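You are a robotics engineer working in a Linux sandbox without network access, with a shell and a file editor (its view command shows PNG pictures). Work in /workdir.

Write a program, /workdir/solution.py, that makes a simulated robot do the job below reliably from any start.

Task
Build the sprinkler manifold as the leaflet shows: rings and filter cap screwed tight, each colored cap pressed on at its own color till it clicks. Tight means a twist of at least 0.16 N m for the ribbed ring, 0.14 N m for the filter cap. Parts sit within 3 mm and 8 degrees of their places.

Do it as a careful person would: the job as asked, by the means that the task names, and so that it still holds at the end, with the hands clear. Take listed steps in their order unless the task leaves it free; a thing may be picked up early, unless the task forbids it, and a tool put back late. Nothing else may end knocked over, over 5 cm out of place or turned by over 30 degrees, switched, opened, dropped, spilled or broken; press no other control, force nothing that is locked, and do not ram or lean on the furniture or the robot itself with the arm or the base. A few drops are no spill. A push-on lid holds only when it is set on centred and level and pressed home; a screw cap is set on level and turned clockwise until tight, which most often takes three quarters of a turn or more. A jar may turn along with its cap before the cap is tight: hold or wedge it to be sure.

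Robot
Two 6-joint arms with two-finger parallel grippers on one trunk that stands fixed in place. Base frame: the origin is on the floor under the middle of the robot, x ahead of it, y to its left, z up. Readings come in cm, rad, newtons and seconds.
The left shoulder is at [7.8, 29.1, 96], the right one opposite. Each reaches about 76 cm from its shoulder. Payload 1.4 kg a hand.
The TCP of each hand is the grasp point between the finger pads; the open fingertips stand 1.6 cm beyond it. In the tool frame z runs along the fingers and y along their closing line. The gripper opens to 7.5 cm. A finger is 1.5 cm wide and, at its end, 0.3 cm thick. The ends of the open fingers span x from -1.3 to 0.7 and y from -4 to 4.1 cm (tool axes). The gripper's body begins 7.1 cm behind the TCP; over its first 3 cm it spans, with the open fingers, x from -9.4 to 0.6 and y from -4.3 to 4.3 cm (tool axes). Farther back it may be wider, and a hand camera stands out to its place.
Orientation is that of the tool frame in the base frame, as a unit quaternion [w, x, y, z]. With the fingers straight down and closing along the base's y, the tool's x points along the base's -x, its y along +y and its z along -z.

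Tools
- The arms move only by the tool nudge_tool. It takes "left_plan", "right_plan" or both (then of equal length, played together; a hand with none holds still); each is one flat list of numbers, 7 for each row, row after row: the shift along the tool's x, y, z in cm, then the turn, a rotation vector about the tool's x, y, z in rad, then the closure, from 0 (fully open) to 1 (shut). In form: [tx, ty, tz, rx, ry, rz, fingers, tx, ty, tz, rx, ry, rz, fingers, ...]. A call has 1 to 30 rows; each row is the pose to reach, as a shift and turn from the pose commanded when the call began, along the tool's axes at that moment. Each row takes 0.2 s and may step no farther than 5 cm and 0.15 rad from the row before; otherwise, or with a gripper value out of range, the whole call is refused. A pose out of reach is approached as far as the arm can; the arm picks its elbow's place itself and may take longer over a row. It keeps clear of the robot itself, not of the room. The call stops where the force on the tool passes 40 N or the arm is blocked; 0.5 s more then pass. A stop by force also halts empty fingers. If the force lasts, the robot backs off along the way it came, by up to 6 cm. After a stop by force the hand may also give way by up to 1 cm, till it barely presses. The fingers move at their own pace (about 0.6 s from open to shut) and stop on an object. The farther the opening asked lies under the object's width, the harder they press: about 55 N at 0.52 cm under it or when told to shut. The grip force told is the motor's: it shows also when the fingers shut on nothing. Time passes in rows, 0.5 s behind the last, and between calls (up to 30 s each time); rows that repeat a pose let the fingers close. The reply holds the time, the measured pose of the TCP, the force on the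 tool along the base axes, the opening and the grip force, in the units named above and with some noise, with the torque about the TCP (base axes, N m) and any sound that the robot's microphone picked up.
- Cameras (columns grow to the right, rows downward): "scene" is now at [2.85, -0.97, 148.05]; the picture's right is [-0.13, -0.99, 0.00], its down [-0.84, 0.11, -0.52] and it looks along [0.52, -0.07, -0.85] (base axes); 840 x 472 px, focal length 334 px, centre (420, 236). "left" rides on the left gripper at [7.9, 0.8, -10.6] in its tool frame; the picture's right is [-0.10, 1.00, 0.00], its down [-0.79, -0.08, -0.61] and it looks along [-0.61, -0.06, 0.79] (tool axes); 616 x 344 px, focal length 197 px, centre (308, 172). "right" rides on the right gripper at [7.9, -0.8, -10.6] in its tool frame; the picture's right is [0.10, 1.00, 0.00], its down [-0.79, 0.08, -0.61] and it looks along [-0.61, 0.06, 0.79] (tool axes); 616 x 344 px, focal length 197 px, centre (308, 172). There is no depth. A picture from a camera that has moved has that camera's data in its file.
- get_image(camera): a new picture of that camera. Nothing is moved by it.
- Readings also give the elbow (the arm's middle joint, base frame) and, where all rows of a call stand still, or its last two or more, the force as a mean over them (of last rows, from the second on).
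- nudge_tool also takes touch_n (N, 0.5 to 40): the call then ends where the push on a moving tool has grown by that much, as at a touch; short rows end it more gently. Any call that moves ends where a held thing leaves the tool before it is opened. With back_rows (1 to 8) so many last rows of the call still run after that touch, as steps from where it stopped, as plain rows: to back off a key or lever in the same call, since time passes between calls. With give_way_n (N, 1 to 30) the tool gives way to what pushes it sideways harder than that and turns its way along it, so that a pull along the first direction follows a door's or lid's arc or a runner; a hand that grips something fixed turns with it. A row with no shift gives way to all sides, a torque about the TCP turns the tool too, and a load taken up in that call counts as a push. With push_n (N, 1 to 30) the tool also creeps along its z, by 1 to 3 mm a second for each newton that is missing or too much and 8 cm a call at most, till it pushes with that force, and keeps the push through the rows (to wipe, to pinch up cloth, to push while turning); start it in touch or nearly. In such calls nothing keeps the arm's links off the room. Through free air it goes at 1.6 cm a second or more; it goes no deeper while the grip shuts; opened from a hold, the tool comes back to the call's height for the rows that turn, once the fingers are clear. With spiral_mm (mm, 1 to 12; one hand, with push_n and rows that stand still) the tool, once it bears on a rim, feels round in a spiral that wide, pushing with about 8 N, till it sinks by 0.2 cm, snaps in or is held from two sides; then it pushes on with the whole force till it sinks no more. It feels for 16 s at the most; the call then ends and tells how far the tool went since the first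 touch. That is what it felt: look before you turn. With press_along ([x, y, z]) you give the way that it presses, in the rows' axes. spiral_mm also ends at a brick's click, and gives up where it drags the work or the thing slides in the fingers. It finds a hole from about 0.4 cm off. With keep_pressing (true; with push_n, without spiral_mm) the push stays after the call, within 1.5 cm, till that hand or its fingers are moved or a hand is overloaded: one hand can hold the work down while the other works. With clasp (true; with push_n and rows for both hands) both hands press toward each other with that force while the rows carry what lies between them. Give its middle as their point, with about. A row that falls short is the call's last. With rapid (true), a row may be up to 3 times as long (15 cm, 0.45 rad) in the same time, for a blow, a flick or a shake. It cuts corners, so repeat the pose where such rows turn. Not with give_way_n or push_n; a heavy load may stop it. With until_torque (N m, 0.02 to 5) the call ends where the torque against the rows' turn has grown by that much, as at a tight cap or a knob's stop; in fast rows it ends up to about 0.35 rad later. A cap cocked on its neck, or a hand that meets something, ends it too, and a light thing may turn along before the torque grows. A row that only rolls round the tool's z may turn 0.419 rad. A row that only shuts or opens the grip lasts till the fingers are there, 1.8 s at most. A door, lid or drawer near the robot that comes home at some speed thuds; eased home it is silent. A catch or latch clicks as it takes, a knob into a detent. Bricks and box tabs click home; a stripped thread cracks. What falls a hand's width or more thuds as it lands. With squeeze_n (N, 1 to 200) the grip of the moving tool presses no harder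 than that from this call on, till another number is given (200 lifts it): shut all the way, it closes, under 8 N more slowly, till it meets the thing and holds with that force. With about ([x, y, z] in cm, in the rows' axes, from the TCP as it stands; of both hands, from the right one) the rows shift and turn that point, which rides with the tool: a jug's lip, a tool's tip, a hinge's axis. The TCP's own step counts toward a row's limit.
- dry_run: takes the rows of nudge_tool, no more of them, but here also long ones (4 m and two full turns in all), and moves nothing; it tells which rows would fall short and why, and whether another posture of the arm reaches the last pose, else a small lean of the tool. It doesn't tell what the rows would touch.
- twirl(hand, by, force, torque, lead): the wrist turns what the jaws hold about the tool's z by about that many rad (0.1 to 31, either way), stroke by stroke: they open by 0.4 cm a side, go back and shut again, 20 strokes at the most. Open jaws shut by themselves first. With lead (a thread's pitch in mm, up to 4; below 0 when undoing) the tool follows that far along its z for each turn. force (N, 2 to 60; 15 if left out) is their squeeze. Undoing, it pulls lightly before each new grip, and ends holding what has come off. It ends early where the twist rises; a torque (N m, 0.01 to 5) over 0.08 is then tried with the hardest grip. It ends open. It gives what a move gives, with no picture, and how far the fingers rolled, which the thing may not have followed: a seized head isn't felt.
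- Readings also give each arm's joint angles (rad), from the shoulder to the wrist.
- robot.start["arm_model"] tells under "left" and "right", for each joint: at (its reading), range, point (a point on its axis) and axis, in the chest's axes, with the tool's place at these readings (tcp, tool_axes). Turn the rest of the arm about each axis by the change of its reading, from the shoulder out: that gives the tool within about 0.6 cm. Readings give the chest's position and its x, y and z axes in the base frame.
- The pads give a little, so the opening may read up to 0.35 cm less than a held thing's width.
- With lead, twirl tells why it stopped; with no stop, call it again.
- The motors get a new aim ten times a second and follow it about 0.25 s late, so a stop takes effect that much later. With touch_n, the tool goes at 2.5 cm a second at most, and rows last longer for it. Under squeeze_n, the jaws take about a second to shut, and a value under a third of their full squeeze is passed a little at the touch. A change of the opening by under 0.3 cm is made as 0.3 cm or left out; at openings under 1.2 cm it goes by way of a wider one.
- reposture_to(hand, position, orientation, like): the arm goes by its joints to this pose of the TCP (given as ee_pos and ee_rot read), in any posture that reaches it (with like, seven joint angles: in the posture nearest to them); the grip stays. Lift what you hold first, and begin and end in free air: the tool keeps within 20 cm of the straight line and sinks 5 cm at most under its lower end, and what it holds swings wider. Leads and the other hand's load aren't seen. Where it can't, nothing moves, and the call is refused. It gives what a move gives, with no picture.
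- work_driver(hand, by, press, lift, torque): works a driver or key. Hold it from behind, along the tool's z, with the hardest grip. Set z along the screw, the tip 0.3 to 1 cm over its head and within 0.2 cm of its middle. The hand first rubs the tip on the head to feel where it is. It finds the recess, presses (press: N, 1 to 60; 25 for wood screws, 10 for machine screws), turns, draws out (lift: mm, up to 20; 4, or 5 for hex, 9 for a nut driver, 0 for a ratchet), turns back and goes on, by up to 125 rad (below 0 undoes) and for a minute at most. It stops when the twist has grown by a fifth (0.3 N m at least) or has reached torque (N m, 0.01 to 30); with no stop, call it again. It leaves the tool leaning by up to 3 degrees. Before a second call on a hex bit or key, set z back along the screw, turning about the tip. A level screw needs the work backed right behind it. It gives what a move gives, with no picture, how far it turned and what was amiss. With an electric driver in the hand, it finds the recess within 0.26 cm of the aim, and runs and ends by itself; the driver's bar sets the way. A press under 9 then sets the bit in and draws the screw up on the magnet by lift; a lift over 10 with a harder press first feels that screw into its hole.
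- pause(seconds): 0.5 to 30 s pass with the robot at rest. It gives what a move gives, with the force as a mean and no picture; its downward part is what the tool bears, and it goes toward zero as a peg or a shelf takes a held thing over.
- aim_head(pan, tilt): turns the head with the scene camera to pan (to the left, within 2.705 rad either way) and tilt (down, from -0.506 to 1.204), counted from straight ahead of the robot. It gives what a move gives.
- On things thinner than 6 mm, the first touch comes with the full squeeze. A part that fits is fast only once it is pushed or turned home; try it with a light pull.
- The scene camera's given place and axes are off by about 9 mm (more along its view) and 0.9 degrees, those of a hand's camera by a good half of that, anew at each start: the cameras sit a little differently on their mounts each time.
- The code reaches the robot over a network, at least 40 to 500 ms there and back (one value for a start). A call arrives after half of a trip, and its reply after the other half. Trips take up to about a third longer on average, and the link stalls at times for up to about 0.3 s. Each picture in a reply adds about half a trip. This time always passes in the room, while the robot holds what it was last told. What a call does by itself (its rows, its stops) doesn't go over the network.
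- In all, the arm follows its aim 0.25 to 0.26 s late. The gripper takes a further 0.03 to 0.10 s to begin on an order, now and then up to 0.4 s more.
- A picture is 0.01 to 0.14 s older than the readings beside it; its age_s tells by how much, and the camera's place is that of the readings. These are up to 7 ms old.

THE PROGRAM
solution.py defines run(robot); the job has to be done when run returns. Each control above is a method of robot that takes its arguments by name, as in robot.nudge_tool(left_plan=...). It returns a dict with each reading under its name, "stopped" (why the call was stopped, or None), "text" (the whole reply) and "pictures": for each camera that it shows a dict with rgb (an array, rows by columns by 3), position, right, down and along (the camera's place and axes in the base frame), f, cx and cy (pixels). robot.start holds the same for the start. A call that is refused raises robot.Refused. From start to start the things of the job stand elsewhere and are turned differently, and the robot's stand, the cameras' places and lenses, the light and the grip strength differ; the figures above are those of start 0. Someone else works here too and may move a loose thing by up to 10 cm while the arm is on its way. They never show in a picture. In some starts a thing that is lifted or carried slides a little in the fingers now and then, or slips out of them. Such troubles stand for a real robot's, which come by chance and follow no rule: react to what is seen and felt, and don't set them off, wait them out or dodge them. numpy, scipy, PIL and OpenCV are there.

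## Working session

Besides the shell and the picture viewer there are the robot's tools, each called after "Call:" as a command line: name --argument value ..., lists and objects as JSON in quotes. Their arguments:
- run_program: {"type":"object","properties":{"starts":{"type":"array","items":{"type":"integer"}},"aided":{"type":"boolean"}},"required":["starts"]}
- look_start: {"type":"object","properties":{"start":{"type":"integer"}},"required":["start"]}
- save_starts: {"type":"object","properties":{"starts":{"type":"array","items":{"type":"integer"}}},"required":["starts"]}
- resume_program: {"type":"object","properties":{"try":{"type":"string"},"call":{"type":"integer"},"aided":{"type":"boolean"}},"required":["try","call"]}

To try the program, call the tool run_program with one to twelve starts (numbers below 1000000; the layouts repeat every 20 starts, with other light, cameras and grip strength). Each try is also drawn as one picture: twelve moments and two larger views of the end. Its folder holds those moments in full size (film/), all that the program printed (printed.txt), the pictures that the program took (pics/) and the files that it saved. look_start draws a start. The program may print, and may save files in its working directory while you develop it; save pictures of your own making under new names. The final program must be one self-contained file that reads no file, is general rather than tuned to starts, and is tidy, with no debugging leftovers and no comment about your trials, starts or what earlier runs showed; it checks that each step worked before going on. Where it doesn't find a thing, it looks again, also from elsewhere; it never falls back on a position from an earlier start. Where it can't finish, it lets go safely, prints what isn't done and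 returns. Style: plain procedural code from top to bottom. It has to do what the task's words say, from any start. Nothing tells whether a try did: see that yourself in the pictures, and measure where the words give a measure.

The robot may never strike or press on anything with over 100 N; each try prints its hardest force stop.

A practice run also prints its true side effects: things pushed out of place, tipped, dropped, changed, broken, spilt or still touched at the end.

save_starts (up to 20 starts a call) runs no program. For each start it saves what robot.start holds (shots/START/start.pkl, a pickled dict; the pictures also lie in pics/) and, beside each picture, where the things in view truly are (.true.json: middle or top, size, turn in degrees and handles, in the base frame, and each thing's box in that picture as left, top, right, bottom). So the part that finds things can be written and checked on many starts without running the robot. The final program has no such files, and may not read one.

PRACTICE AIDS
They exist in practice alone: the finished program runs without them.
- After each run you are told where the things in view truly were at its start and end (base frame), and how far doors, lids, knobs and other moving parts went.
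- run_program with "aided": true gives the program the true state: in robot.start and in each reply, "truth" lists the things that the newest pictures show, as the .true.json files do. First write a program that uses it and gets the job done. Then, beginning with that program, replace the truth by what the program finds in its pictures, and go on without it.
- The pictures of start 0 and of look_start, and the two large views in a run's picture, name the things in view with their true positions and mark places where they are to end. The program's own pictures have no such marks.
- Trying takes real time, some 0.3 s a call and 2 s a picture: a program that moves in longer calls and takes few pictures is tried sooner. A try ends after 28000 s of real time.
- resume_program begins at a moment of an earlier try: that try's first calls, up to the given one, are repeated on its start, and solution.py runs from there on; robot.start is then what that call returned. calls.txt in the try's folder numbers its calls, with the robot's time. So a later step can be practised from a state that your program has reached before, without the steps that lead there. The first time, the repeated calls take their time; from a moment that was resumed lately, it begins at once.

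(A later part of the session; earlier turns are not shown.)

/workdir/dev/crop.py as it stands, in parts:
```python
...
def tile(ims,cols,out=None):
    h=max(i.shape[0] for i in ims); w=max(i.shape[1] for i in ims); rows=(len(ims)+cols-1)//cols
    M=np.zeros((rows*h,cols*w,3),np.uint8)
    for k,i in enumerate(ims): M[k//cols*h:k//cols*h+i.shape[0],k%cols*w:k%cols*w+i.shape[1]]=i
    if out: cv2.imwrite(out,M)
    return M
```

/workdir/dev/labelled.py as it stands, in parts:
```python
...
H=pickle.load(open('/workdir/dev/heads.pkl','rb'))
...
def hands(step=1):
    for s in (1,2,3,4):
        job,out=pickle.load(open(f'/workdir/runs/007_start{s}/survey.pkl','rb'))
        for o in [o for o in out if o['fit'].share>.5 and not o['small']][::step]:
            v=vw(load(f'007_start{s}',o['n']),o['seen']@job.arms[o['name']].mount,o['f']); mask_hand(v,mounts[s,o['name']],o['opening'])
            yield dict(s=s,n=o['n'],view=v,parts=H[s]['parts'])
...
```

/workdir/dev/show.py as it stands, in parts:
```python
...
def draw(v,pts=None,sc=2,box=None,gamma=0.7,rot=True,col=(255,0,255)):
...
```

```bash
cd /workdir; cat src/20_vision.py
```

```text
# ---------------------------------------------------------------- pictures and the model

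def make_view(picture):
    """A picture with its camera: C is its place, the columns of R are right, down and along."""
    u, _, v = np.linalg.svd(np.array([picture["right"], picture["down"], picture["along"]]).T)
    rgb = np.asarray(picture["rgb"], np.float32)
    return SimpleNamespace(rgb=rgb, f=picture["f"], centre=np.array([picture["cx"], picture["cy"]]),
                           C=np.array(picture["position"], float), R=u @ v,
                           hidden=np.zeros(rgb.shape[:2], np.uint8))


def project(view, points):
    local = (np.asarray(points) - view.C) @ view.R
    return local[..., :2] / np.maximum(local[..., 2:], 0.5) * view.f + view.centre


def rays(view, pixels):
    return unit(np.c_[(pixels - view.centre) / view.f, np.ones(len(pixels))] @ view.R.T)


def in_sight(view, pixels, margin=4):
    height, width = view.hidden.shape
    inside = ((pixels > margin) & (pixels < [width - margin, height - margin])).all(-1)
    at = np.where(inside[..., None], pixels, 0).astype(int)
    return inside & (view.hidden[at[..., 1], at[..., 0]] == 0)


def cast(origin, directions, tubes, boxes):
    """Distance (1000 where only the table is met) and expected colour along rays."""
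    axis, length, outer, inner = tubes[:, 3:6], tubes[:, 6], tubes[:, 7], tubes[:, 8]
    w = origin - tubes[:, :3]
    wa, da = (w * axis).sum(1), directions @ axis.T
    a, b, c = 1 - da * da + 1e-12, directions @ w.T - wa * da, (w * w).sum(1) - wa * wa
    with np.errstate(invalid="ignore", divide="ignore"):
        walls = [(-b - np.sqrt(b * b - a * (c - outer ** 2))) / a, (-b + np.sqrt(b * b - a * (c - inner ** 2))) / a]
        hits = [np.where((t > 0) & (np.abs(wa + t * da - length / 2) < length / 2), t, 1e3) for t in walls]
        t = (np.where(wa > length, length, 0) - wa) / da
        radial = c + 2 * b * t + a * t * t
        hits.append(np.where((t > 0) & (radial < outer ** 2) & (radial >= inner ** 2), t, 1e3))
    hits = np.hstack(hits)
    n, first = np.arange(len(directions)), hits.argmin(1)
    t = hits[n, first]
    face, k = np.divmod(first, len(tubes))
    upward = np.clip((w[k, 2] + t * directions[:, 2] - (wa[k] + t * da[n, k]) * axis[k, 2]) / outer[k], -1, 1)
    light = np.choose(face, [0.68 + 0.32 * upward, 0.4, 0.68 + 0.32 * np.abs(axis[k, 2])])
    rgb = np.where(t[:, None] < 1e3, tubes[k, 9:] * light[:, None], WOOD)
    for box in boxes:
        with np.errstate(divide="ignore"):
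            low, high = (box[:3] - origin) / directions, (box[3:6] - origin) / directions
        near = np.minimum(low, high)
        entry = near.max(1)
        hit = (entry > 0) & (entry < np.maximum(low, high).min(1)) & (entry < t)
        t[hit] = entry[hit]
        rgb[hit] = box[6:] * np.where(near[hit].argmax(1) == 2, 1, 0.55)[:, None]
    return t, rgb


def outline(view, tubes, boxes, gap):
    """Points, about gap pixels apart, and tangents on all rims, contours and box edges."""
    scale = view.f / gap / np.linalg.norm(tubes[:, :3] + tubes[:, 3:6] * tubes[:, 6:7] / 2 - view.C, axis=1)
    sizes = tubes[:, [7, 7, 8, 8, 6, 6]] * [6.3, 6.3, 6.3, 6.3, 1, 1]
    counts = np.minimum(np.ceil(sizes * scale[:, None] - 0.2), 90).astype(int).ravel()
    which = np.repeat(np.arange(len(counts)), counts)
    share = ((np.arange(len(which)) - (np.cumsum(counts) - counts)[which] + 0.5) / counts[which])[:, None]
    t, edge = tubes[which // 6], (which % 6)[:, None]
    axis, w = t[:, 3:6], view.C - t[:, :3]
    w = w - (w * axis).sum(1, keepdims=True) * axis
    distance = np.linalg.norm(w, axis=1, keepdims=True)
    e1, e2 = w / distance, cross(axis, w / distance)
    radius = np.where(edge // 2 == 1, t[:, 8:9], t[:, 7:8])
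    angle = np.where(edge >= 4, np.arccos(np.minimum(radius / distance, 1)) * (9 - 2 * edge), 2 * np.pi * share)
    points = [t[:, :3] + axis * t[:, 6:7] * np.where(edge >= 4, share, edge % 2)
              + radius * (e1 * np.cos(angle) + e2 * np.sin(angle))]
    tangents = [np.where(edge >= 4, axis, e2 * np.cos(angle) - e1 * np.sin(angle))]
    for box in boxes:
        size = box[3:6] - box[:3]
        scale = view.f / gap / np.linalg.norm(box[:3] + size / 2 - view.C)
        for along, side, level in grid([0, 1], [0, 1], [1, 0] if size[2] > 0.2 else [1]):
            count = int(min(size[along] * scale, 50)) + 1
            shares = np.tile([side, side, float(level)], (count, 1))
            shares[:, along] = (np.arange(count) + 0.5) / count
            points.append(box[:3] + shares * size)
            tangents.append(np.tile(np.eye(3)[along], (count, 1)))
    return np.vstack(points), np.vstack(tangents)


def normals_of(view, points, tangents):
    return unit(project(view, points + 0.01 * tangents) - project(view, points) + 1e-12)[:, ::-1] * [1, -1]


def clear_edges(view, points, tangents, tubes, boxes):
    """Those of the points that should show as plain edges, with normal and colour step."""
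    keep = in_sight(view, project(view, points)) & ((points - view.C) @ view.R[:, 2] > 2)
    points, tangents = points[keep], tangents[keep]
    keep = cast(view.C, unit(points - view.C), tubes, boxes)[0] > np.linalg.norm(points - view.C, axis=1) - 0.08
    points, normals = points[keep], normals_of(view, points[keep], tangents[keep])
    pixels = project(view, points)
    a, b, c, d = (cast(view.C, rays(view, pixels + k * normals), tubes, boxes)[1] for k in (-1.6, -0.3, 0.3, 1.6))
    size = np.linalg.norm(c - b, axis=1)
    keep = (size > 14) & (np.linalg.norm(a - b, axis=1) + np.linalg.norm(d - c, axis=1) < 0.5 * size)
    return points[keep], normals[keep], (c - b)[keep]


def match_edges(view, points, normals, steps, reach):
    """The pixel of the best fitting edge along each normal, and its weight."""
    pixels = project(view, points)
    if len(points) == 0:
        return pixels, np.zeros(0)
    offsets = np.arange(-reach - 1, reach + 1.01, 0.5)
    profile = 0
    for k in (-1.2, 0, 1.2):
        at = ((pixels + k * normals[:, ::-1] * [1, -1] - 0.5)[:, None] + offsets[:, None] * normals[:, None])
        profile = profile + cv2.remap(view.rgb, at.astype(np.float32), None, cv2.INTER_CUBIC,
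                                      borderMode=cv2.BORDER_REPLICATE) / 3
    change = profile[:, 2:] - profile[:, :-2]
    slope = (change * unit(steps)[:, None]).sum(2)
    slope *= np.clip(slope / (np.linalg.norm(change, axis=2) + 1e-6), 0, 1) ** 2
    share = slope[:, 1:-1] / np.linalg.norm(steps, axis=1)[:, None]
    peak = (slope[:, 1:-1] >= slope[:, 2:]) & (slope[:, 1:-1] > slope[:, :-2])
    score = peak * np.minimum(share, 0.6 + 0.1 * share) * np.exp(-0.5 * (offsets[2:-2] / reach) ** 2)
    n, k = np.arange(len(points)), score.argmax(1) + 1
    a, b, c = slope[n, k - 1], slope[n, k], slope[n, k + 1]
    offset = offsets[k + 1] + 0.25 * np.clip((a - c) / np.minimum(a - 2 * b + c, -1e-6), -1, 1)
    weight = np.where((score.max(1) > 0.08) & (b > 3), np.clip(b / 20, 0.2, 1), 0)
    return pixels + offset[:, None] * normals, weight


def fit_motion(view, find_edges, pivot, prior, reaches):
    """Shifts and turns (about pivot) a model until its edges lie on those of the picture.

    find_edges(move) gives the edges of the model as moved; prior is the information matrix of
    shift and turn. Returns the motion, its information, and how many edges and what share fit.
    """
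    motion, information, errors, weight = np.zeros(6), np.zeros((6, 6)), np.zeros(0), np.zeros(0)
    for reach in reaches:
        points, normals, steps = find_edges(motion)
        found, weight = match_edges(view, points, normals, steps, reach)
        levers = (points - pivot - motion[:3]) @ turn(motion[3:])
        for _ in range(5):
            arms = levers @ turn(motion[3:]).T
            points = pivot + motion[:3] + arms
            errors = ((project(view, points) - found) * normals).sum(1)
            local = (points - view.C) @ view.R
            slope = np.c_[normals, -(normals * local[:, :2]).sum(1) / local[:, 2]] * view.f / local[:, 2:] @ view.R.T
            jacobian = np.c_[slope, cross(arms, slope)]
            trust = weight / (1 + (errors / (0.3 * reach)) ** 2) ** 2 / (0.4 * reach) ** 2
            information = jacobian.T @ (jacobian * trust[:, None])
            motion = motion - np.linalg.solve(information + prior, jacobian.T @ (trust * errors) + prior @ motion)
    count = int(((np.abs(errors) < 0.9) & (weight > 0)).sum())
    return SimpleNamespace(motion=motion, information=information, count=count, share=count / max(len(errors), 1))


def spread(shift, angle):
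    """The information matrix of a motion that is known to within these sizes."""
    return np.diag(np.r_[np.broadcast_to(shift, 3), np.broadcast_to(angle, 3)] ** -2.0)


def carried(view, motion, pivot):
    """The view that sees the unmoved model as this view sees the moved one."""
    back = turn(motion[3:]).T
    return SimpleNamespace(**{**vars(view), "C": pivot + back @ (view.C - pivot - motion[:3]), "R": back @ view.R})


def fit_camera(view, tubes, pivot, prior, reaches):
    """Sets the view's camera to where the board fits the picture."""
    def find_edges(motion):
        other = carried(view, motion, pivot)
        points, normals, steps = clear_edges(other, *outline(other, tubes, BOARD_BOXES, 4), tubes, BOARD_BOXES)
        return pivot + motion[:3] + (points - pivot) @ turn(motion[3:]).T, normals, steps

    fit = fit_motion(view, find_edges, pivot, prior, reaches)
    vars(view).update(vars(carried(view, fit.motion, pivot)))
    return fit


def tones(rgb):
    """Brightness and two colour differences, in which the light's strength is a mere offset."""
    return np.log(rgb + 25.0) @ np.array([[0.3, 1.4, -1.2], [0.5, 0, 2.4], [0.2, -1.4, -1.2]], np.float32)


def coarse_fit(view, motions, blur):
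    """Of these motions of the board, takes the one at which its colours best match the picture."""
    spots = grid(np.arange(-13, 13, 1.3), np.arange(-21, 21.1, 1.3), [2.0])
    spots = spots[in_sight(view, project(view, spots))]
    directions = unit(spots - view.C)
    distance, rgb = cast(view.C, directions, BOARD_TUBES, BOARD_BOXES)
    points = view.C + directions * np.minimum(distance, -view.C[2] / directions[:, 2])[:, None]
    expected, picture = tones(rgb), cv2.GaussianBlur(tones(view.rgb), (0, 0), blur)
    expected = expected - expected.mean(0)
    scores = []
    for chunk in np.array_split(motions, len(motions) // 400 + 1):
        pixels = project(view, points @ Rotation.from_rotvec(chunk[:, 3:]).as_matrix().transpose(0, 2, 1) + chunk[:, None, :3])
        seen = cv2.remap(picture, (pixels - 0.5).astype(np.float32), None, cv2.INTER_NEAREST, borderMode=cv2.BORDER_REPLICATE)
        seen = (seen - seen.mean(1, keepdims=True)) * in_sight(view, pixels, 0)[..., None]
        scores.append((seen * expected).sum((1, 2)) / np.sqrt((seen ** 2).sum((1, 2)) * (expected ** 2).sum() + 1e-6))
    best = np.concatenate(scores).argmax()
    vars(view).update(vars(carried(view, motions[best], np.zeros(3))))


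def find_board(view):
    """Looks for the board all over the table; leaves the head's view in the board's frame."""
    view.C = view.C - [55, -10, 74]
    for size, angle, blur in ((2.0, 0.12, 3.0), (0.5, 0.03, 1.2)):
        counts = (10, 17, 5) if size > 1 else (4, 4, 4)
        x, y, yaw = grid(*(np.arange(-n, n + 1) for n in counts)).T
        coarse_fit(view, np.c_[x * size, y * size, 0 * x, 0 * x, 0 * x, yaw * angle], blur)
    return fit_camera(view, BOARD_TUBES, np.zeros(3), spread(2.0, (0.015, 0.015, 0.05)), (4, 3, 2, 2))
```

```bash
cd /workdir; cat src/25_parts.py src/30_arm.py
```

```text
# ---------------------------------------------------------------- finding the loose parts

TABLE_X, TABLE_Y, CELL = np.arange(-38, 42, 0.25), np.arange(-70, 80, 0.25), 0.25
RADIUS = {kind: max(t[2] for t in shape) for kind, shape in SHAPES.items()}
HEIGHT = {kind: shape[-1][1] for kind, shape in SHAPES.items()}


def sample(image, pixels):
    return cv2.remap(image, (pixels - 0.5).astype(np.float32), None, cv2.INTER_LINEAR, borderMode=cv2.BORDER_REPLICATE)


def table_mask(view, tubes):
    """The view with the board and these tubes masked out as well."""
    hidden = view.hidden.copy()
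    plate = grid(*BOARD_BOXES[0, :6].reshape(2, 3).T)
    for corners in [plate] + [np.vstack([rim(t[:3], t[3:6], t[7]), rim(t[:3] + t[3:6] * t[6], t[3:6], t[7])]) for t in tubes]:
        corners = np.linspace(corners, corners[::-1], 12).reshape(-1, 3)
        corners = corners[(corners - view.C) @ view.R[:, 2] > 1]
        if len(corners):
            cv2.fillConvexPoly(hidden, cv2.convexHull(project(view, corners).astype(np.int32)), 1)
    return SimpleNamespace(**{**vars(view), "hidden": cv2.dilate(hidden, np.ones((3, 3)))})


def rim(centre, axis, radius, count=12):
    e1 = unit(cross(axis, np.array([0.6, 0.7, 0.1])))
    angles = np.arange(count)[:, None] * 2 * np.pi / count
    return centre + radius * (e1 * np.cos(angles) + cross(axis, e1) * np.sin(angles))


def wood_like(rgb, wood):
    light, warmth, green = np.moveaxis(tones(rgb) - tones(wood), -1, 0)
    return (light > -0.7) & (np.abs(warmth + np.clip(light, -0.25, 0.1)) < 0.3) & (np.abs(green) < 0.22)


def contrast(rgb, blur):
    """How a picture, scaled to the usual colour of the wood, differs from the wood."""
    blurred = cv2.GaussianBlur(rgb.astype(np.float32), (0, 0), blur)
    return (tones(blurred + 30) - tones(np.float32(WOOD) + 30)) * np.float32([0.7, 1, 1])


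def survey_table(view):
    """The table from above: the places that differ from the wood around, its colour, and the bare cells."""
    cells = grid(TABLE_X, TABLE_Y, [0.7]).reshape(len(TABLE_X), -1, 3)
    pixels = project(view, cells)
    seen = in_sight(view, pixels) & ((cells - view.C) @ view.R[:, 2] > 3)
    seen &= np.linalg.norm(cells - view.C, axis=-1) < 3.8 * view.C[2]
    top = sample(view.rgb, pixels)
    warm = seen & (top[..., 0] > top[..., 1]) & (top[..., 1] > 1.18 * top[..., 2]) & (top[..., 1] > 90)
    wood = np.median(top[warm], axis=0) if warm.any() else np.float32(WOOD)
    bare = seen & wood_like(top, wood)
    around = cv2.GaussianBlur(np.dstack([top, seen + top[..., 0] * 0]) * bare[..., None], (0, 0), 12)
    on_table = seen & (around[..., 3] > 0.45 * cv2.GaussianBlur(np.float32(seen), (0, 0), 12))
    scaled = np.where(seen[..., None], top * WOOD * around[..., 3:] / (around[..., :3] + 0.01), WOOD)
    odd = cv2.GaussianBlur(np.linalg.norm(contrast(scaled, 1.5), axis=-1) * seen, (0, 0), 2)
    peaks = (odd == cv2.dilate(odd, np.ones((11, 11)))) & (odd > 0.1) & on_table
    return cells[peaks] * [1, 1, 0], wood, bare


def match_kinds(view, spot, wood, kinds):
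    """For each kind: where near the spot it fits the picture best, what that explains, and how well."""
    sight = unit(spot + 1.2 * UP - view.C)
    across = unit(cross(sight, UP))
    steps = np.arange(-32, 33) * 0.22
    window = spot + 1.2 * UP + steps[:, None, None] * cross(across, sight) + steps[:, None] * across
    pixels = project(view, window)
    shown, rgb = in_sight(view, pixels, 1), sample(view.rgb, pixels)
    woody = shown & wood_like(rgb, wood)
    woody[:10] = woody[-10:] = woody[:, :10] = woody[:, -10:] = False
    if woody.sum() < 250:
        return []
    wood = np.median(rgb[woody], axis=0)
    woody = shown & wood_like(rgb, wood)
    seen = contrast(np.where(shown[..., None], rgb, wood) * WOOD / wood, 1.0) * shown[..., None]
    blur = np.hypot(1.0, 0.6 / np.linalg.norm(pixels[32, 33] - pixels[32, 32]))
    directions, found = unit(window[12:-12, 12:-12].reshape(-1, 3) - view.C), []
    for kind in kinds:
        distance, expected = cast(view.C, directions, part_tubes(kind, spot), NO_BOXES)
        expected = contrast(expected.reshape(41, 41, 3), blur)
        energy = (expected ** 2).sum(-1)
        in_view = cv2.matchTemplate(np.float32(shown), energy, cv2.TM_CCORR) + 1e-3
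        agreement = cv2.matchTemplate(seen, expected, cv2.TM_CCORR)
        strength = np.clip(agreement / in_view, 0.7, 1.4)
        near, wider = (cv2.dilate(np.uint8(distance < 1e3).reshape(41, 41), np.ones((k, k))) > 0 for k in (5, 9))
        covers_spot = near[32:7:-1, 32:7:-1]
        gain = np.where(covers_spot & (in_view > 0.45 * energy.sum()), 2 * strength * agreement - strength ** 2 * in_view, -1)
        i, j = np.unravel_index(gain.argmax(), gain.shape)
        there = np.s_[i:i + 41, j:j + 41]
        ray = window[i + 20, j + 20] - view.C
        found.append(SimpleNamespace(
            kind=kind, at=(view.C + ray * (1.2 - view.C[2]) / ray[2]) * [1, 1, 0], gain=gain[i, j],
            share=gain[i, j] / ((seen[there][near] ** 2).sum() + 0.5), strength=agreement[i, j] / in_view[i, j],
            alone=woody[there][wider & ~near].sum() / (shown[there][wider & ~near].sum() + 1), whole=in_view[i, j] / energy.sum()))
    return found


def detect(view, tubes, near=np.zeros(3), within=1e3):
    """The loose parts that this view shows on the table; the plainest are masked out first."""
    view, found = table_mask(view, tubes), []
    for least in (0.75, 0.45):
        spots, wood, _ = survey_table(view)
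        matches = [match for spot in spots if np.linalg.norm(spot - near) < within
                   for match in match_kinds(view, spot, wood, SHAPES)
                   if match.share > least and match.alone > 0.5 and 0.5 < match.strength < 2]
        for match in sorted(matches, key=lambda m: -m.gain * m.share):
            if all(np.linalg.norm(match.at - other.at) > RADIUS[match.kind] + RADIUS[other.kind] - 0.4 for other in found):
                found.append(match)
                view = table_mask(view, part_tubes(match.kind, match.at))
    return sorted(found, key=lambda m: -m.share * m.whole)


# ---------------------------------------------------------------- the arms

SIDES = {"left": 1, "right": -1}
ARM_LINKS = np.array([(0, 26.4), (-6, 24.5), (0, 7.4)])
WRIST_TO_TCP = np.array([4.4, 0, 16.62])
FINGERS_DOWN = np.diag([-1.0, 1, -1])
JOINT_LOW = np.array([-2.0, -1.4, 0.36, -1.45, -1.4, -1.95])
JOINT_HIGH = np.array([2.0, 1.95, 2.9, 1.45, 1.4, 1.95])
# How far the true arm may differ from its readings: its base, its joints, its hand.
ERROR_SIZES = np.r_[1.5, 1.5, 1.5, 0.012, 0.012, 0.03, [0.05] * 6, [0.4] * 3, [0.012] * 3]


def forward(q):
    """The tool's pose in the arm's own frame."""
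    pitch = np.cumsum(q[..., 1:4], -1)
    out = 2 + np.cos(pitch) @ ARM_LINKS[:, 0] + np.sin(pitch) @ ARM_LINKS[:, 1]
    up = np.cos(pitch) @ ARM_LINKS[:, 1] - np.sin(pitch) @ ARM_LINKS[:, 0]
    rotation = spin(UP, q[..., 0]) @ spin(Y_AXIS, pitch[..., 2]) @ spin(X_AXIS, q[..., 4]) @ spin(UP, q[..., 5])
    return pose_of(np.stack([out * np.cos(q[..., 0]), out * np.sin(q[..., 0]), up], -1) + rotation @ WRIST_TO_TCP, rotation)


def inverse(pose):
    """The joint angles for a pose; out of reach, those of the stretched arm."""
    wrist = pose[..., :3, 3] - pose[..., :3, :3] @ WRIST_TO_TCP
    swing = np.arctan2(wrist[..., 1], wrist[..., 0])
    m = spin(UP, -swing) @ pose[..., :3, :3]
    pitch = np.arctan2(m[..., 0, 2], m[..., 2, 2]) % (2 * np.pi)
    upper, fore, last = np.linalg.norm(ARM_LINKS, axis=1)
    out, up = np.hypot(wrist[..., 0], wrist[..., 1]) - 2 - last * np.sin(pitch), wrist[..., 2] - last * np.cos(pitch)
    bend = np.arccos(np.clip((out ** 2 + up ** 2 - upper ** 2 - fore ** 2) / (2 * upper * fore), -1, 1))
    shoulder = np.arctan2(out, up) - np.arctan2(fore * np.sin(bend), upper + fore * np.cos(bend))
    elbow = bend - np.arctan2(*ARM_LINKS[1])
    return np.stack([swing, shoulder, elbow, pitch - shoulder - elbow, -np.arcsin(np.clip(m[..., 1, 2], -1, 1)),
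                     np.arctan2(m[..., 1, 0], m[..., 1, 1])], -1)


def joint_room(q):
    """The least angle that a joint has left; below zero, the arm cannot stand so."""
    return np.minimum(q - JOINT_LOW, JOINT_HIGH - q).min(-1)


def tool_pose(arm, q, errors=None):
    """Where the tool truly is at these readings."""
    e = arm.errors if errors is None else errors
    return arm.base @ motion_pose(e[:6]) @ forward(q + e[6:12]) @ motion_pose(e[12:])


def joints_for(arm, pose):
    e = arm.errors
    return inverse(inv(arm.base @ motion_pose(e[:6])) @ pose @ inv(motion_pose(e[12:]))) - e[6:12]


def facing(arm, position, tilt, yaw=0.0, roll=0.0):
    """The tool at this place, its fingers tilted away from the arm's base (and by yaw to the left)."""
    away = np.asarray(position, float) - arm.base[:3, 3]
    bearing = np.arctan2(away[..., 1], away[..., 0]) + yaw
    return pose_of(position, spin(UP, bearing) @ spin(-Y_AXIS, tilt) @ FINGERS_DOWN @ spin(UP, roll))


def read_pose(reading, name):
    rotation = Rotation.from_quat(np.roll(reading[name + "_ee_rot"], -1)).as_matrix()
    return pose_of(reading[name + "_ee_pos"], rotation)


def make_arm(name, start, room):
    origin, camera = pose_of([6, 30 * SIDES[name], 96]), make_view(start["pictures"][name])
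    mount = inv(read_pose(start, name)) @ pose_of(camera.C, camera.R)
    arm = SimpleNamespace(name=name, origin=origin, base=room @ origin, given_mount=mount, mount=mount,
                          errors=np.zeros(len(ERROR_SIZES)), sightings=[], closure=0.0, held=None)
    take_reading(arm, start)
    return arm


def take_reading(arm, reading):
    arm.q = inverse(inv(arm.origin) @ read_pose(reading, arm.name))
    arm.opening = reading[arm.name + "_opening"]
    arm.force = np.array(reading.get(arm.name + "_mean force", reading[arm.name + "_ft_force"]))


def calibrate(arm):
    """Fits the arm's errors to all the poses at which its camera has seen the board."""
    q, seen, weights = map(np.array, zip(*arm.sightings))

    def misses(errors):
        return np.r_[(weights @ motion_between(seen, tool_pose(arm, q, errors))[..., None]).ravel(), errors / ERROR_SIZES]

    arm.errors = least_squares(misses, arm.errors, x_scale=ERROR_SIZES, loss="soft_l1", f_scale=2, max_nfev=8).x


def send(job, arm, joints, hold=2, **options):
    """Plays rows of joint angles, with the arm's closure; the last is held a little."""
    rows = motion_between(np.eye(4), inv(forward(arm.q)) @ forward(np.array(list(joints) + [joints[-1]] * hold)))
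    plan = np.c_[rows, np.full(len(rows), arm.closure)]
    reply = job.robot.nudge_tool(**{arm.name + "_plan": plan.ravel().tolist()}, **options)
    take_reading(arm, reply)
    return reply


def joint_line(a, b, step=3.5):
    """Rows from joint angles a (left out) to b, short enough for the robot."""
    motions = motion_between(forward(np.linspace(a, b, 9)[:-1]), forward(np.linspace(a, b, 9)[1:]))
    count = 8 * max(np.linalg.norm(motions[:, :3], axis=1).max() / step, np.linalg.norm(motions[:, 3:], axis=1).max() / 0.1)
    return np.linspace(a, b, int(count) + 2)[1:]


def play(job, arm, joints, **options):
    for chunk in np.array_split(joints, len(joints) // 25 + 1):
        reply = send(job, arm, chunk, **options)
        if reply["stopped"]:
            break
    return reply


def finger_corners(opening, side):
    z, low, high, thickness = FINGER.T
    return np.array([np.c_[x, side * (opening / 2 + y), z] for x in (low, high) for y in (0 * z, thickness)]).reshape(-1, 3)


def hand_view(job, arm):
    """A new picture of the hand's camera, placed by the arm's calibration, the hand masked out."""
    view = make_view(job.robot.get_image(camera=arm.name)["pictures"][arm.name])
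    arm.q = inverse(inv(arm.origin) @ pose_of(view.C, view.R) @ inv(arm.given_mount))
    view.C, view.R = arm.mount[:3, 3], arm.mount[:3, :3]
    body = grid([-9.4, 0.9], [-5, 5], [-6.3, -9])
    for corners in (finger_corners(arm.opening, -1), finger_corners(arm.opening, 1), body):
        cv2.fillConvexPoly(view.hidden, cv2.convexHull(project(view, corners).astype(np.int32)), 1)
    view.hidden = cv2.dilate(view.hidden, np.ones((15, 15)))
    camera = tool_pose(arm, arm.q) @ arm.mount
    view.C, view.R = camera[:3, 3], camera[:3, :3]
    return view


def sight_board(job, arm, view):
    """Fits the view to the board and learns the arm's errors from it; tells whether it fitted."""
    pivot = tool_pose(arm, arm.q)[:3, 3]
    if len(arm.sightings) < 4:
        for size, count, blur in ((0.03, 6 if not arm.sightings else 3, 4.0), (0.01, 3, 2.0)):
            steps = np.arange(-count, count + 1) * size
            turns = grid(steps, steps, steps)
            coarse_fit(view, np.c_[view.C - turn(turns) @ view.C, turns], blur)
        fit = fit_camera(view, BOARD_TUBES, pivot, spread(2.0, 0.06), (8, 6, 4, 3, 2))
    else:
        fit = fit_camera(view, BOARD_TUBES, pivot, spread(0.5, 0.02), (5, 3, 2))
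    if fit.count < 80 or fit.share < 0.45:
        return fit
    covariance = 4 * inv(fit.information + spread(5, 0.2)) + inv(spread(0.06, 0.003))
    arm.sightings.append((arm.q, pose_of(view.C, view.R) @ inv(arm.mount), np.linalg.cholesky(inv(covariance)).T))
    calibrate(arm)
    return fit


def begin(robot):
    head = make_view(robot.start["pictures"]["scene"])
    given = pose_of(head.C, head.R)
    find_board(head)
    board = given @ inv(pose_of(head.C, head.R))
    room = inv(pose_of(board[:3, 3], spin(UP, turn_of(board[:3, :3])[2])))
    return SimpleNamespace(robot=robot, room=room, arms={name: make_arm(name, robot.start, room) for name in SIDES})


def park(job, arm):
    side = SIDES[arm.name]
    goal = pose_of([10, 18 * side, 4] if side > 0 else [6, -24, 4], spin(UP, 1.0 if side > 0 else -1.3) @ spin(-Y_AXIS, 0.0) @ FINGERS_DOWN)
    play(job, arm, joint_line(arm.q, inverse(goal)))
```

```bash
cd /workdir; cat dev/harness.py dev/show.py dev/labelled.py dev/det3.py exp/survey.py build.py dev/crop.py dev/fing.py
```

```text
"""Development only: logs every call of the robot."""
import pickle, time, numpy as np
class Logged:
    def __init__(s, robot):
        s._r=robot; s.start=robot.start; s.Refused=robot.Refused; s.log=[('start',{},s.slim(robot.start))]; s.t0=time.time(); s.t=robot.start.get('t',0); s.truth=robot.start.get('truth')
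    def slim(s,rep):
        o=dict(rep); o.pop('arm_model',None)
        o['pictures']={c:{k:v for k,v in p.items() if k!='rgb'} for c,p in (rep.get('pictures') or {}).items()}
        return o
    def __getattr__(s,name):
        f=getattr(s._r,name)
        def g(**k):
            rep=f(**k); s.log.append((name,k,s.slim(rep))); s.t=rep.get('t',s.t); s.truth=rep.get('truth',s.truth); return rep
        return g
    @property
    def n(s): return len(s.log)-1
    def save(s): pickle.dump(s.log,open('log.pkl','wb'))
import sys; sys.path.insert(0,'/workdir/dev')
from prog import *
from crop import tile
import pickle,json,glob
np.set_printoptions(precision=2,suppress=True,linewidth=200)
_idx={}
def load(run,n):
    if run not in _idx:
        log=pickle.load(open(f'/workdir/runs/{run}/log.pkl','rb'))
        fs=sorted([f for f in glob.glob(f'/workdir/runs/{run}/pics/*.png') if '/000_' not in f],key=lambda f:int(f.split('/')[-1].split('_')[0]))
        ns=[i for i,l in enumerate(log) if l[0]=='get_image']; assert len(fs)==len(ns),(len(fs),len(ns))
        _idx[run]=dict(zip(ns,fs))
    return cv2.imread(_idx[run][n])[...,::-1].copy()
def vw(rgb,cam,f):
    h,w=rgb.shape[:2]
    return SimpleNamespace(rgb=rgb.astype(np.float32),f=f,centre=np.array([w/2,h/2]),C=cam[:3,3],R=cam[:3,:3],hidden=np.zeros((h,w),np.uint8))
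def draw(v,pts=None,sc=2,box=None,gamma=0.7,rot=True,col=(255,0,255)):
    h,w=v.rgb.shape[:2]; x0,y0,x1,y1=box or (0,0,w,h)
    im=cv2.warpAffine(v.rgb,np.array([[sc,0,-sc*x0+(sc-1)/2],[0,sc,-sc*y0+(sc-1)/2.]]),(int((x1-x0)*sc),int((y1-y0)*sc)),flags=cv2.INTER_CUBIC)
    im=np.ascontiguousarray((255*(np.clip(im,0,255)/255)**gamma).astype(np.uint8)[...,::-1])
    for P,c in (pts if isinstance(pts,list) else [(pts,col)]):
        if P is None or len(P)==0: continue
        for u in (project(v,P)-[x0,y0])*sc-0.5:
            if np.abs(u).max()<5000: cv2.circle(im,tuple(int(round(a*4)) for a in u),4,c,-1,cv2.LINE_AA,2)
    return np.ascontiguousarray(im[::-1,::-1]) if rot else im
def edges(v,tubes,boxes=BOARD_BOXES,gap=4): return clear_edges(v,*outline(v,tubes,boxes,gap),tubes,boxes)[0]
import sys; sys.path.insert(0,'/workdir/dev')
from show import *
def mask_hand(v,mount,op):
    w=SimpleNamespace(**{**vars(v),'C':mount[:3,3],'R':mount[:3,:3]}); h=np.zeros_like(v.hidden)
    for c in (finger_corners(op,-1),finger_corners(op,1),grid([-9.4,.9],[-5,5],[-6.3,-9])): cv2.fillConvexPoly(h,cv2.convexHull(project(w,c).astype(np.int32)),1)
    v.hidden=cv2.dilate(h,np.ones((7,7)))
H=pickle.load(open('/workdir/dev/heads.pkl','rb'))
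for d in H: d['view'].rgb=d['view'].rgb.astype(np.float32)
mounts={(s,n):M for s,n,M in pickle.load(open('/workdir/dev/fing.pkl','rb'))[1]}
def hands(step=1):
    for s in (1,2,3,4):
        job,out=pickle.load(open(f'/workdir/runs/007_start{s}/survey.pkl','rb'))
        for o in [o for o in out if o['fit'].share>.5 and not o['small']][::step]:
            v=vw(load(f'007_start{s}',o['n']),o['seen']@job.arms[o['name']].mount,o['f']); mask_hand(v,mounts[s,o['name']],o['opening'])
            yield dict(s=s,n=o['n'],view=v,parts=H[s]['parts'])
def parked():
    for s in (1,2,3,4):
        log=pickle.load(open(f'/workdir/runs/007_start{s}/log.pkl','rb')); n=[i for i,l in enumerate(log) if l[0]=='get_image'][0]
        v=make_view(dict(log[n][2]['pictures']['scene'],rgb=load(f'007_start{s}',n))); find_board(v); yield dict(s=s,n=n,view=v,parts=H[s]['parts'])
from det2 import *
def ev(d):
    v=d['view']; t=time.time(); D=detect(v,BOARD_TUBES); t=time.time()-t; L=d['parts']+[(k,np.r_[p,0],1) for k,p in EX.get(d['s'],[])]; vm=table_mask(v,BOARD_TUBES)
    miss=[(k,p[:2].round().tolist()) for k,p,b in L if not any(m.kind==k and np.linalg.norm(m.at-p)<1.5 for m in D) and ((p-v.C)@v.R[:,2])>5 and in_sight(vm,project(v,rim(p+UP,UP,RADIUS[k]))).all() and np.linalg.norm(p-v.C)<3.3*v.C[2]]
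    fp=[(m.kind,m.at[:2].round().tolist(),round(float(m.share),2),round(float(m.alone),2),round(float(m.strength),2)) for m in D if not any(m.kind==k and np.linalg.norm(m.at-p)<1.5 for k,p,b in L) and m.at[1]<60 and not(m.kind=='ring' and m.share>.7)]
    if miss or fp or t>2.5: print(d['s'],d['n'],len(D),round(t,1),'miss',miss,'fp',fp)
for d in list(parked())+list(hands(4)): ev(d)
import sys,pickle,time; sys.path.insert(0,'/workdir/dev')
from harness import Logged
np.set_printoptions(precision=2,suppress=True,linewidth=200)
def run(robot):
    robot=Logged(robot); job=begin(robot); out=[]
    for a in job.arms.values(): park(job,a)
    robot.get_image(camera='scene')
    rng=np.random.default_rng(int(abs(job.room[0,3])*1000))
    for name in('right','left'):
        a=job.arms[name]; k=0; prev=None
        while k<(22 if name=='right' else 12):
            if k==0: p,t,y,r=np.array([-10,0,22.]),0.3,0,0
            else: p,t,y,r=np.array([rng.uniform(-18,4),rng.uniform(-18,18),rng.uniform(13.5,22)]),rng.uniform(0.1,0.65),rng.uniform(-.7,.7),rng.uniform(-.5,.5)*(k%3==0)
            if k==0:
                d=p-a.base[:3,3]; rr=np.hypot(*d[:2]); p[:2]-=d[:2]/rr*max(rr-45,0)
            P=facing(a,p,t,y,r)
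            small=k>=12 and k%2==1
            if small: P=moved(prev,np.r_[rng.uniform(-1,1,3)*(0.15 if k%4==1 else 2),0,0,0])
            q=joints_for(a,P)
            if joint_room(q)<0.02: continue
            cam=P@a.mount; loc=placed(inv(cam),np.array([0,0,3.]))
            if not small and k and (abs(loc[0]/loc[2])>0.7 or loc[1]/loc[2]>-0.1 or loc[1]/loc[2]<-0.7): continue
            if tool_pose(a,joint_line(a.q,q))[:,2,3].min()<12.5: continue
            a.closure=[0,1,0.5,0.25,0.75][k%5]
            rep=play(job,a,joint_line(a.q,q),hold=3)
            t0=time.process_time(); v=hand_view(job,a); pred=tool_pose(a,a.q); fit=sight_board(job,a,v)
            seen=pose_of(v.C,v.R)@inv(a.mount)
            out.append(dict(name=name,n=robot.n,q=a.q,qcmd=q,seen=seen,pred=pred,fit=fit,opening=a.opening,small=small,cpu=time.process_time()-t0,f=v.f,stopped=rep['stopped']))
            prev=P; k+=1
        a.closure=0; park(job,a)
    job.robot=None
    pickle.dump((job,out),open('survey.pkl','wb')); robot.save(); print('wall',time.time()-robot.t0,robot.t)
"""python3 build.py [extra.py]: joins src/*.py (and a development tail) into solution.py"""
import sys,glob
s=''.join(open(f).read() for f in sorted(glob.glob('/workdir/src/*.py')))
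open('/workdir/dev/prog.py','w').write(s)
for f in sys.argv[1:]: s+='\n\n'+open(f).read()
open('/workdir/solution.py','w').write(s.rstrip()+'\n')
import cv2, numpy as np, sys
def crop(f,box,sc,rot=True,gamma=0.6):
    im=cv2.imread(f) if isinstance(f,str) else f
    x0,y0,x1,y1=box
    c=cv2.resize(im[y0:y1,x0:x1],None,fx=sc,fy=sc,interpolation=cv2.INTER_CUBIC)
    c=(255*(c/255.)**gamma).astype(np.uint8)
    return np.ascontiguousarray(c[::-1,::-1]) if rot else c
def tile(ims,cols,out=None):
    h=max(i.shape[0] for i in ims); w=max(i.shape[1] for i in ims); rows=(len(ims)+cols-1)//cols
    M=np.zeros((rows*h,cols*w,3),np.uint8)
    for k,i in enumerate(ims): M[k//cols*h:k//cols*h+i.shape[0],k%cols*w:k%cols*w+i.shape[1]]=i
    if out: cv2.imwrite(out,M)
    return M
import sys; sys.path.insert(0,'/workdir/dev')
from show import *
import scipy.sparse as sp
sets=[]
for s in range(20):
    st=pickle.load(open(f'/workdir/shots/{s}/start.pkl','rb'))
    for name in SIDES:
        v=make_view(st['pictures'][name]); M=inv(read_pose(st,name))@pose_of(v.C,v.R)
        pics=[(v.rgb,st[name+'_opening'],v.f)]
        if s in(1,2,3,4):
            job,out=pickle.load(open(f'/workdir/runs/007_start{s}/survey.pkl','rb'))
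            pics+=[(load(f'007_start{s}',o['n']),o['opening'],o['f']) for o in out if o['name']==name and o['opening']>1][:8]
        sets.append(dict(s=s,name=name,M=M,pics=pics,m=np.zeros(6)))
Z=np.array([1.6,0.7,-1.5,-5.0])
g0=np.r_[-0.4,-1.45,-2.56,-5.18, 0.22,0.4,0.7,2.2, 0.7,0.75, 0.5,-1.2, 0.,-3.6]
def model(g,op):
    z=np.array([1.6,g[10],g[11],-5.0]); P=[];T=[];N=[]
    for side in(-1,1):
        inner=np.c_[g[:4],side*(op/2+g[12])+0*z,z]; outer=np.c_[np.interp(z,[-5,1.6],[g[9],g[8]]),side*(op/2+g[12]+g[4:8]),z]
        mid=np.array([g[13],inner[0,1],-3.2]); tip=inner[0]*[0,1,1]+[g[8],0,0]
        for a,b,n,sg in [(tip,inner[0],3,1),(inner[0],inner[1],4,1),(inner[1],inner[2],8,1),(inner[2],mid,4,1),(mid,inner[3],2,1),(outer[0],outer[1],3,-1),(outer[1],outer[2],8,-1),(outer[2],outer[3],12,-1),(outer[0],tip,1,1)]:
            u=(np.arange(n)[:,None]+.5)/n; P.append(a+(b-a)*u); T.append(np.tile(unit(b-a)*sg*side,(n,1)))
    return np.vstack(P),np.vstack(T)
def views(S): return [(vw(r,moved(S['M'],S['m']),f),op) for r,op,f in S['pics']]
g=g0.copy(); SG=-1
for reach in (10,7,5,3,2,2,2):
    for S in sets:
        S['D']=[]
        for v,op in views(S):
            P,T=model(g,op); N=normals_of(v,P,T); found,w=match_edges(v,P,N,np.tile([100.,90,70],(len(P),1))*SG if 'SG' in dir() else np.tile([100.,90,70],(len(P),1)),reach) 
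            S['D'].append((v,op,N,found,w))
    def res(S,g,m):
        cam=moved(S['M'],m); o=[]
        for v,op,N,found,w in S['D']:
            v.C,v.R=cam[:3,3],cam[:3,:3]; o.append(((project(v,model(g,op)[0])-found)*N).sum(1))
        return np.concatenate(o)
    for it in range(2):
        n=len(g)+6*len(sets); H=np.zeros((n,n)); b=np.zeros(n); allr=[]
        for k,S in enumerate(sets):
            x=np.r_[g,S['m']]; r=res(S,g,S['m']); w=np.concatenate([d[4] for d in S['D']]); w=w/(1+(r/(.3*reach))**2)**2/(.3*reach)**2/np.sqrt(len(S['D']))
            J=np.array([(res(S,(x+e)[:len(g)],(x+e)[len(g):])-r)/1e-4 for e in np.eye(len(x))*1e-4]).T
            ix=np.r_[np.arange(len(g)),len(g)+6*k+np.arange(6)]; H[np.ix_(ix,ix)]+=J.T@(J*w[:,None]); b[ix]+=J.T@(w*r); allr.append(np.where(w>0,r,np.nan))
        pri=np.r_[[.1,.3,.3,.3],[.1]*4,.02,.05,.2,.3,.05,.3,np.tile([.4]*3+[.01]*3,len(sets))]**-2.
        if reach>5: pri[:len(g)]*=100
        x=np.r_[g-g0,np.concatenate([S['m'] for S in sets])]; d=-np.linalg.solve(H+np.diag(pri),b+pri*x)
        g=g+d[:len(g)]
        for k,S in enumerate(sets): S['m']=S['m']+d[len(g)+6*k:][:6]
    r=np.concatenate(allr); print(reach,np.nanmedian(np.abs(r)).round(2),np.isnan(r).mean().round(2),g)
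M=np.array([S['m'] for S in sets]); print(M.mean(0)*np.r_[[10]*3,[57.3]*3],M.std(0)*np.r_[[10]*3,[57.3]*3])
print(np.nanmedian(r.reshape(-1,2,45),0))
for name in SIDES:
    T=np.array([moved(S['M'],S['m']) for S in sets if S['name']==name]); G=np.array([S['M'] for S in sets if S['name']==name])
    print(name,'true',T[:,:3,3].mean(0),T[:,:3,3].std(0),np.degrees(motion_between(T[0],T)[:,3:].std(0)),'given',G[:,:3,3].mean(0),G[:,:3,3].std(0),np.degrees(motion_between(G[0],G)[:,3:].std(0)))
ims=[]
for S in (sets[7],sets[20]):
    v,op=views(S)[0]; ims.append(draw(v,model(g,op)[0],4,(170,130,460,250),gamma=0.5))
tile(ims,1,'/workdir/pics/m1.png'); pickle.dump((g,[(S['s'],S['name'],moved(S['M'],S['m'])) for S in sets]),open('/workdir/dev/fing.pkl','wb'))
```

View /workdir/start0/pics/000_scene.png

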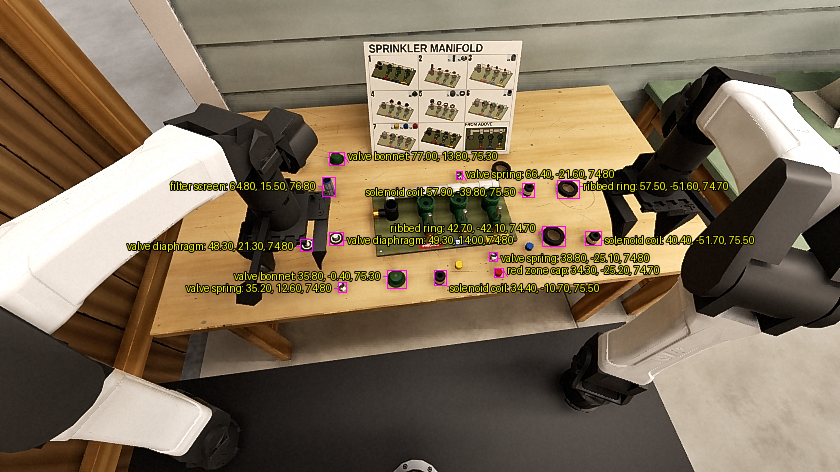

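```bash
cd /workdir/dev; cat > t1.py <<'E'
from labelled import *
ims=[]
for d in list(hands(1))[:24:4]:
    v=d['view']; ims.append(draw(v,None,1.3))
tile(ims,2,'/workdir/pics/m1.png')
for s in range(20):
    d=H[s]; print(s,np.round(d['off'],1),' '.join(f"{k[:4]}({p[0]:.0f},{p[1]:.0f})" for k,p,b in d['parts']))
E
python3 t1.py
```

```text
0 [ 52.5 -14.3] diap(-4,36) spri(-17,27) bonn(-17,14) coil(-18,4) diap(-3,28) spri(14,-7) bonn(25,39) coil(-12,-37) diap(6,43) spri(-14,-11) bonn(25,28) coil(5,-26) scre(12,30) ring(-10,-28) red (-18,-11) ring(5,-37)
1 [ 52.5 -19.3] diap(11,28) spri(-15,27) bonn(-7,42) coil(-18,-24) diap(-13,-3) spri(5,26) bonn(-16,10) coil(9,-39) diap(1,49) spri(14,10) bonn(-4,31) coil(-8,-31) scre(0,23) ring(-6,-23) red (-15,-19) ring(2,-32)
2 [57.5 -9.2] diap(-17,6) spri(-8,24) bonn(-10,51) coil(-8,-36) diap(12,32) spri(-9,30) bonn(-1,45) coil(1,-36) diap(-0,25) spri(16,-15) bonn(-13,39) coil(18,-38) scre(12,24) ring(-14,-29) red (-14,-17) ring(-0,-28)
3 [ 47.4 -19.3] diap(-10,24) spri(-16,24) bonn(-14,33) coil(-15,-27) diap(-15,8) spri(-17,0) bonn(8,46) coil(-8,-33) diap(27,28) spri(-20,-15) bonn(6,35) coil(7,-30) scre(13,14) ring(-4,-24) red (-14,-11) ring(12,-21)
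4 [ 52.6 -29.2] diap(-13,38) spri(-5,24) bonn(-12,28) coil(-14,-15) diap(-5,35) spri(15,22) bonn(-16,10) coil(8,-42) diap(2,38) spri(-8,-20) bonn(7,46) coil(15,-21) scre(-16,21) ring(-12,-26) red (-16,2) ring(-2,-32)
5 [ 52.5 -14.3] diap(-14,10) spri(-16,27) bonn(24,30) coil(-10,-38) diap(8,35) spri(-14,20) bonn(-0,34) coil(-15,-1) diap(15,27) spri(-15,4) bonn(14,19) coil(21,-27) scre(-12,37) ring(-11,-29) red (-3,-23) ring(-1,-36)
6 [ 47.6 -14.3] diap(10,24) spri(-13,-2) bonn(-12,23) coil(1,-39) diap(13,-2) spri(-14,10) bonn(-11,46) coil(17,-32) diap(-17,33) spri(-20,-30) bonn(0,39) coil(9,-30) scre(11,46) ring(-9,-29) red (-15,-12) ring(4,-21)
7 [ 52.6 -19.3] diap(-18,-6) spri(13,1) bonn(6,40) coil(-10,-31) diap(4,32) spri(-11,22) bonn(11,25) coil(5,-44) diap(-17,18) spri(-4,-36) bonn(-10,30) coil(1,-35) scre(-17,7) ring(-11,-23) red (-15,-17) ring(3,-26)
8 [ 47.5 -19.1] diap(-17,29) spri(-15,20) bonn(4,24) coil(-18,-34) diap(18,28) spri(13,-2) bonn(16,14) coil(-15,-40) diap(-2,43) spri(-14,12) bonn(-16,46) coil(19,-29) scre(9,46) ring(-9,-26) red (-13,-15) ring(5,-26)
9 [ 57.4 -19.3] diap(15,8) spri(15,-0) bonn(-17,4) coil(15,-6) diap(-12,39) spri(-17,17) bonn(-13,50) coil(14,-39) diap(-8,29) spri(-14,-6) bonn(-4,38) coil(-13,-36) scre(-8,23) ring(-11,-25) red (-19,-19) ring(-3,-29)
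10 [52.5 -9.3] diap(-17,12) spri(-12,-5) bonn(-11,41) coil(3,-44) diap(-18,20) spri(-19,-8) bonn(-7,26) coil(14,-38) diap(7,35) spri(17,-1) bonn(24,25) coil(-18,-23) scre(13,26) ring(-8,-31) red (-15,-18) ring(2,-25)
11 [ 47.5 -24.2] diap(12,46) spri(-18,-1) bonn(-16,7) coil(9,-31) diap(-19,40) spri(-15,13) bonn(21,39) diap(4,39) spri(-10,25) bonn(13,34) coil(16,-41) scre(-3,29) ring(-10,-28) red (-16,-21) ring(1,-28) blue(-20,-14)
12 [ 52.5 -29.3] diap(-14,24) spri(-8,24) bonn(20,30) coil(-1,-31) diap(-4,49) spri(-21,-13) bonn(-17,16) coil(-14,-16) diap(-3,25) bonn(11,28) coil(5,-42) scre(-4,40) ring(-9,-29) red (-14,1) ring(7,-30) blue(-14,-21)
13 [ 52.5 -14.2] diap(-7,44) spri(-21,8) bonn(13,48) coil(10,-37) diap(7,29) spri(-19,3) bonn(-14,17) coil(3,-34) diap(15,19) spri(-20,-4) bonn(-10,52) coil(12,-2) scre(3,37) ring(-9,-36) red (-17,-24) ring(-6,-27)
14 [42.4 -9.2] diap(1,25) spri(-21,3) bonn(19,29) coil(-14,-19) diap(-16,41) spri(-16,3) bonn(-12,28) coil(6,-41) diap(6,33) spri(14,2) bonn(-2,40) coil(11,-19) scre(14,19) ring(-10,-31) red (-19,-3) ring(1,-26)
15 [ 42.5 -29.3] diap(-10,24) spri(2,29) bonn(-9,45) coil(-16,-36) diap(-15,5) spri(-13,30) bonn(8,34) coil(-8,-34) diap(14,42) spri(-17,-18) bonn(-16,11) coil(-11,-44) scre(11,22) ring(-16,-28) red (-6,-23) ring(3,-27)
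16 [ 52.5 -24.2] diap(18,24) spri(19,-1) bonn(19,43) coil(-16,-6) diap(18,31) spri(-11,-19) bonn(4,33) coil(-17,-28) diap(-13,49) spri(-16,-11) bonn(-12,24) coil(5,-27) scre(-18,32) ring(-11,-25) red (-20,-12) ring(-3,-25)
17 [ 52.6 -14.3] diap(-18,18) spri(16,20) bonn(25,27) coil(15,-21) diap(-16,5) spri(9,24) bonn(-15,45) coil(23,-29) diap(-15,28) spri(-7,-35) bonn(-8,29) coil(14,-27) scre(-3,38) ring(-6,-24) red (-15,-7) ring(-2,-40)
18 [ 52.4 -19.2] diap(-21,26) spri(7,19) bonn(-3,38) coil(16,-18) diap(4,35) spri(-16,18) bonn(-6,29) coil(-15,-4) diap(-15,34) spri(-16,13) bonn(-11,41) coil(-20,-28) scre(4,43) ring(-10,-30) red (-14,-14) ring(5,-28)
19 [ 52.6 -14.2] diap(-17,24) spri(13,0) bonn(-20,32) coil(11,-18) diap(0,27) spri(-14,1) bonn(9,23) coil(-17,-34) diap(-3,38) spri(-19,-13) bonn(-13,43) coil(-11,-41) scre(19,23) ring(-10,-26) red (-14,-6) ring(-2,-27)
```

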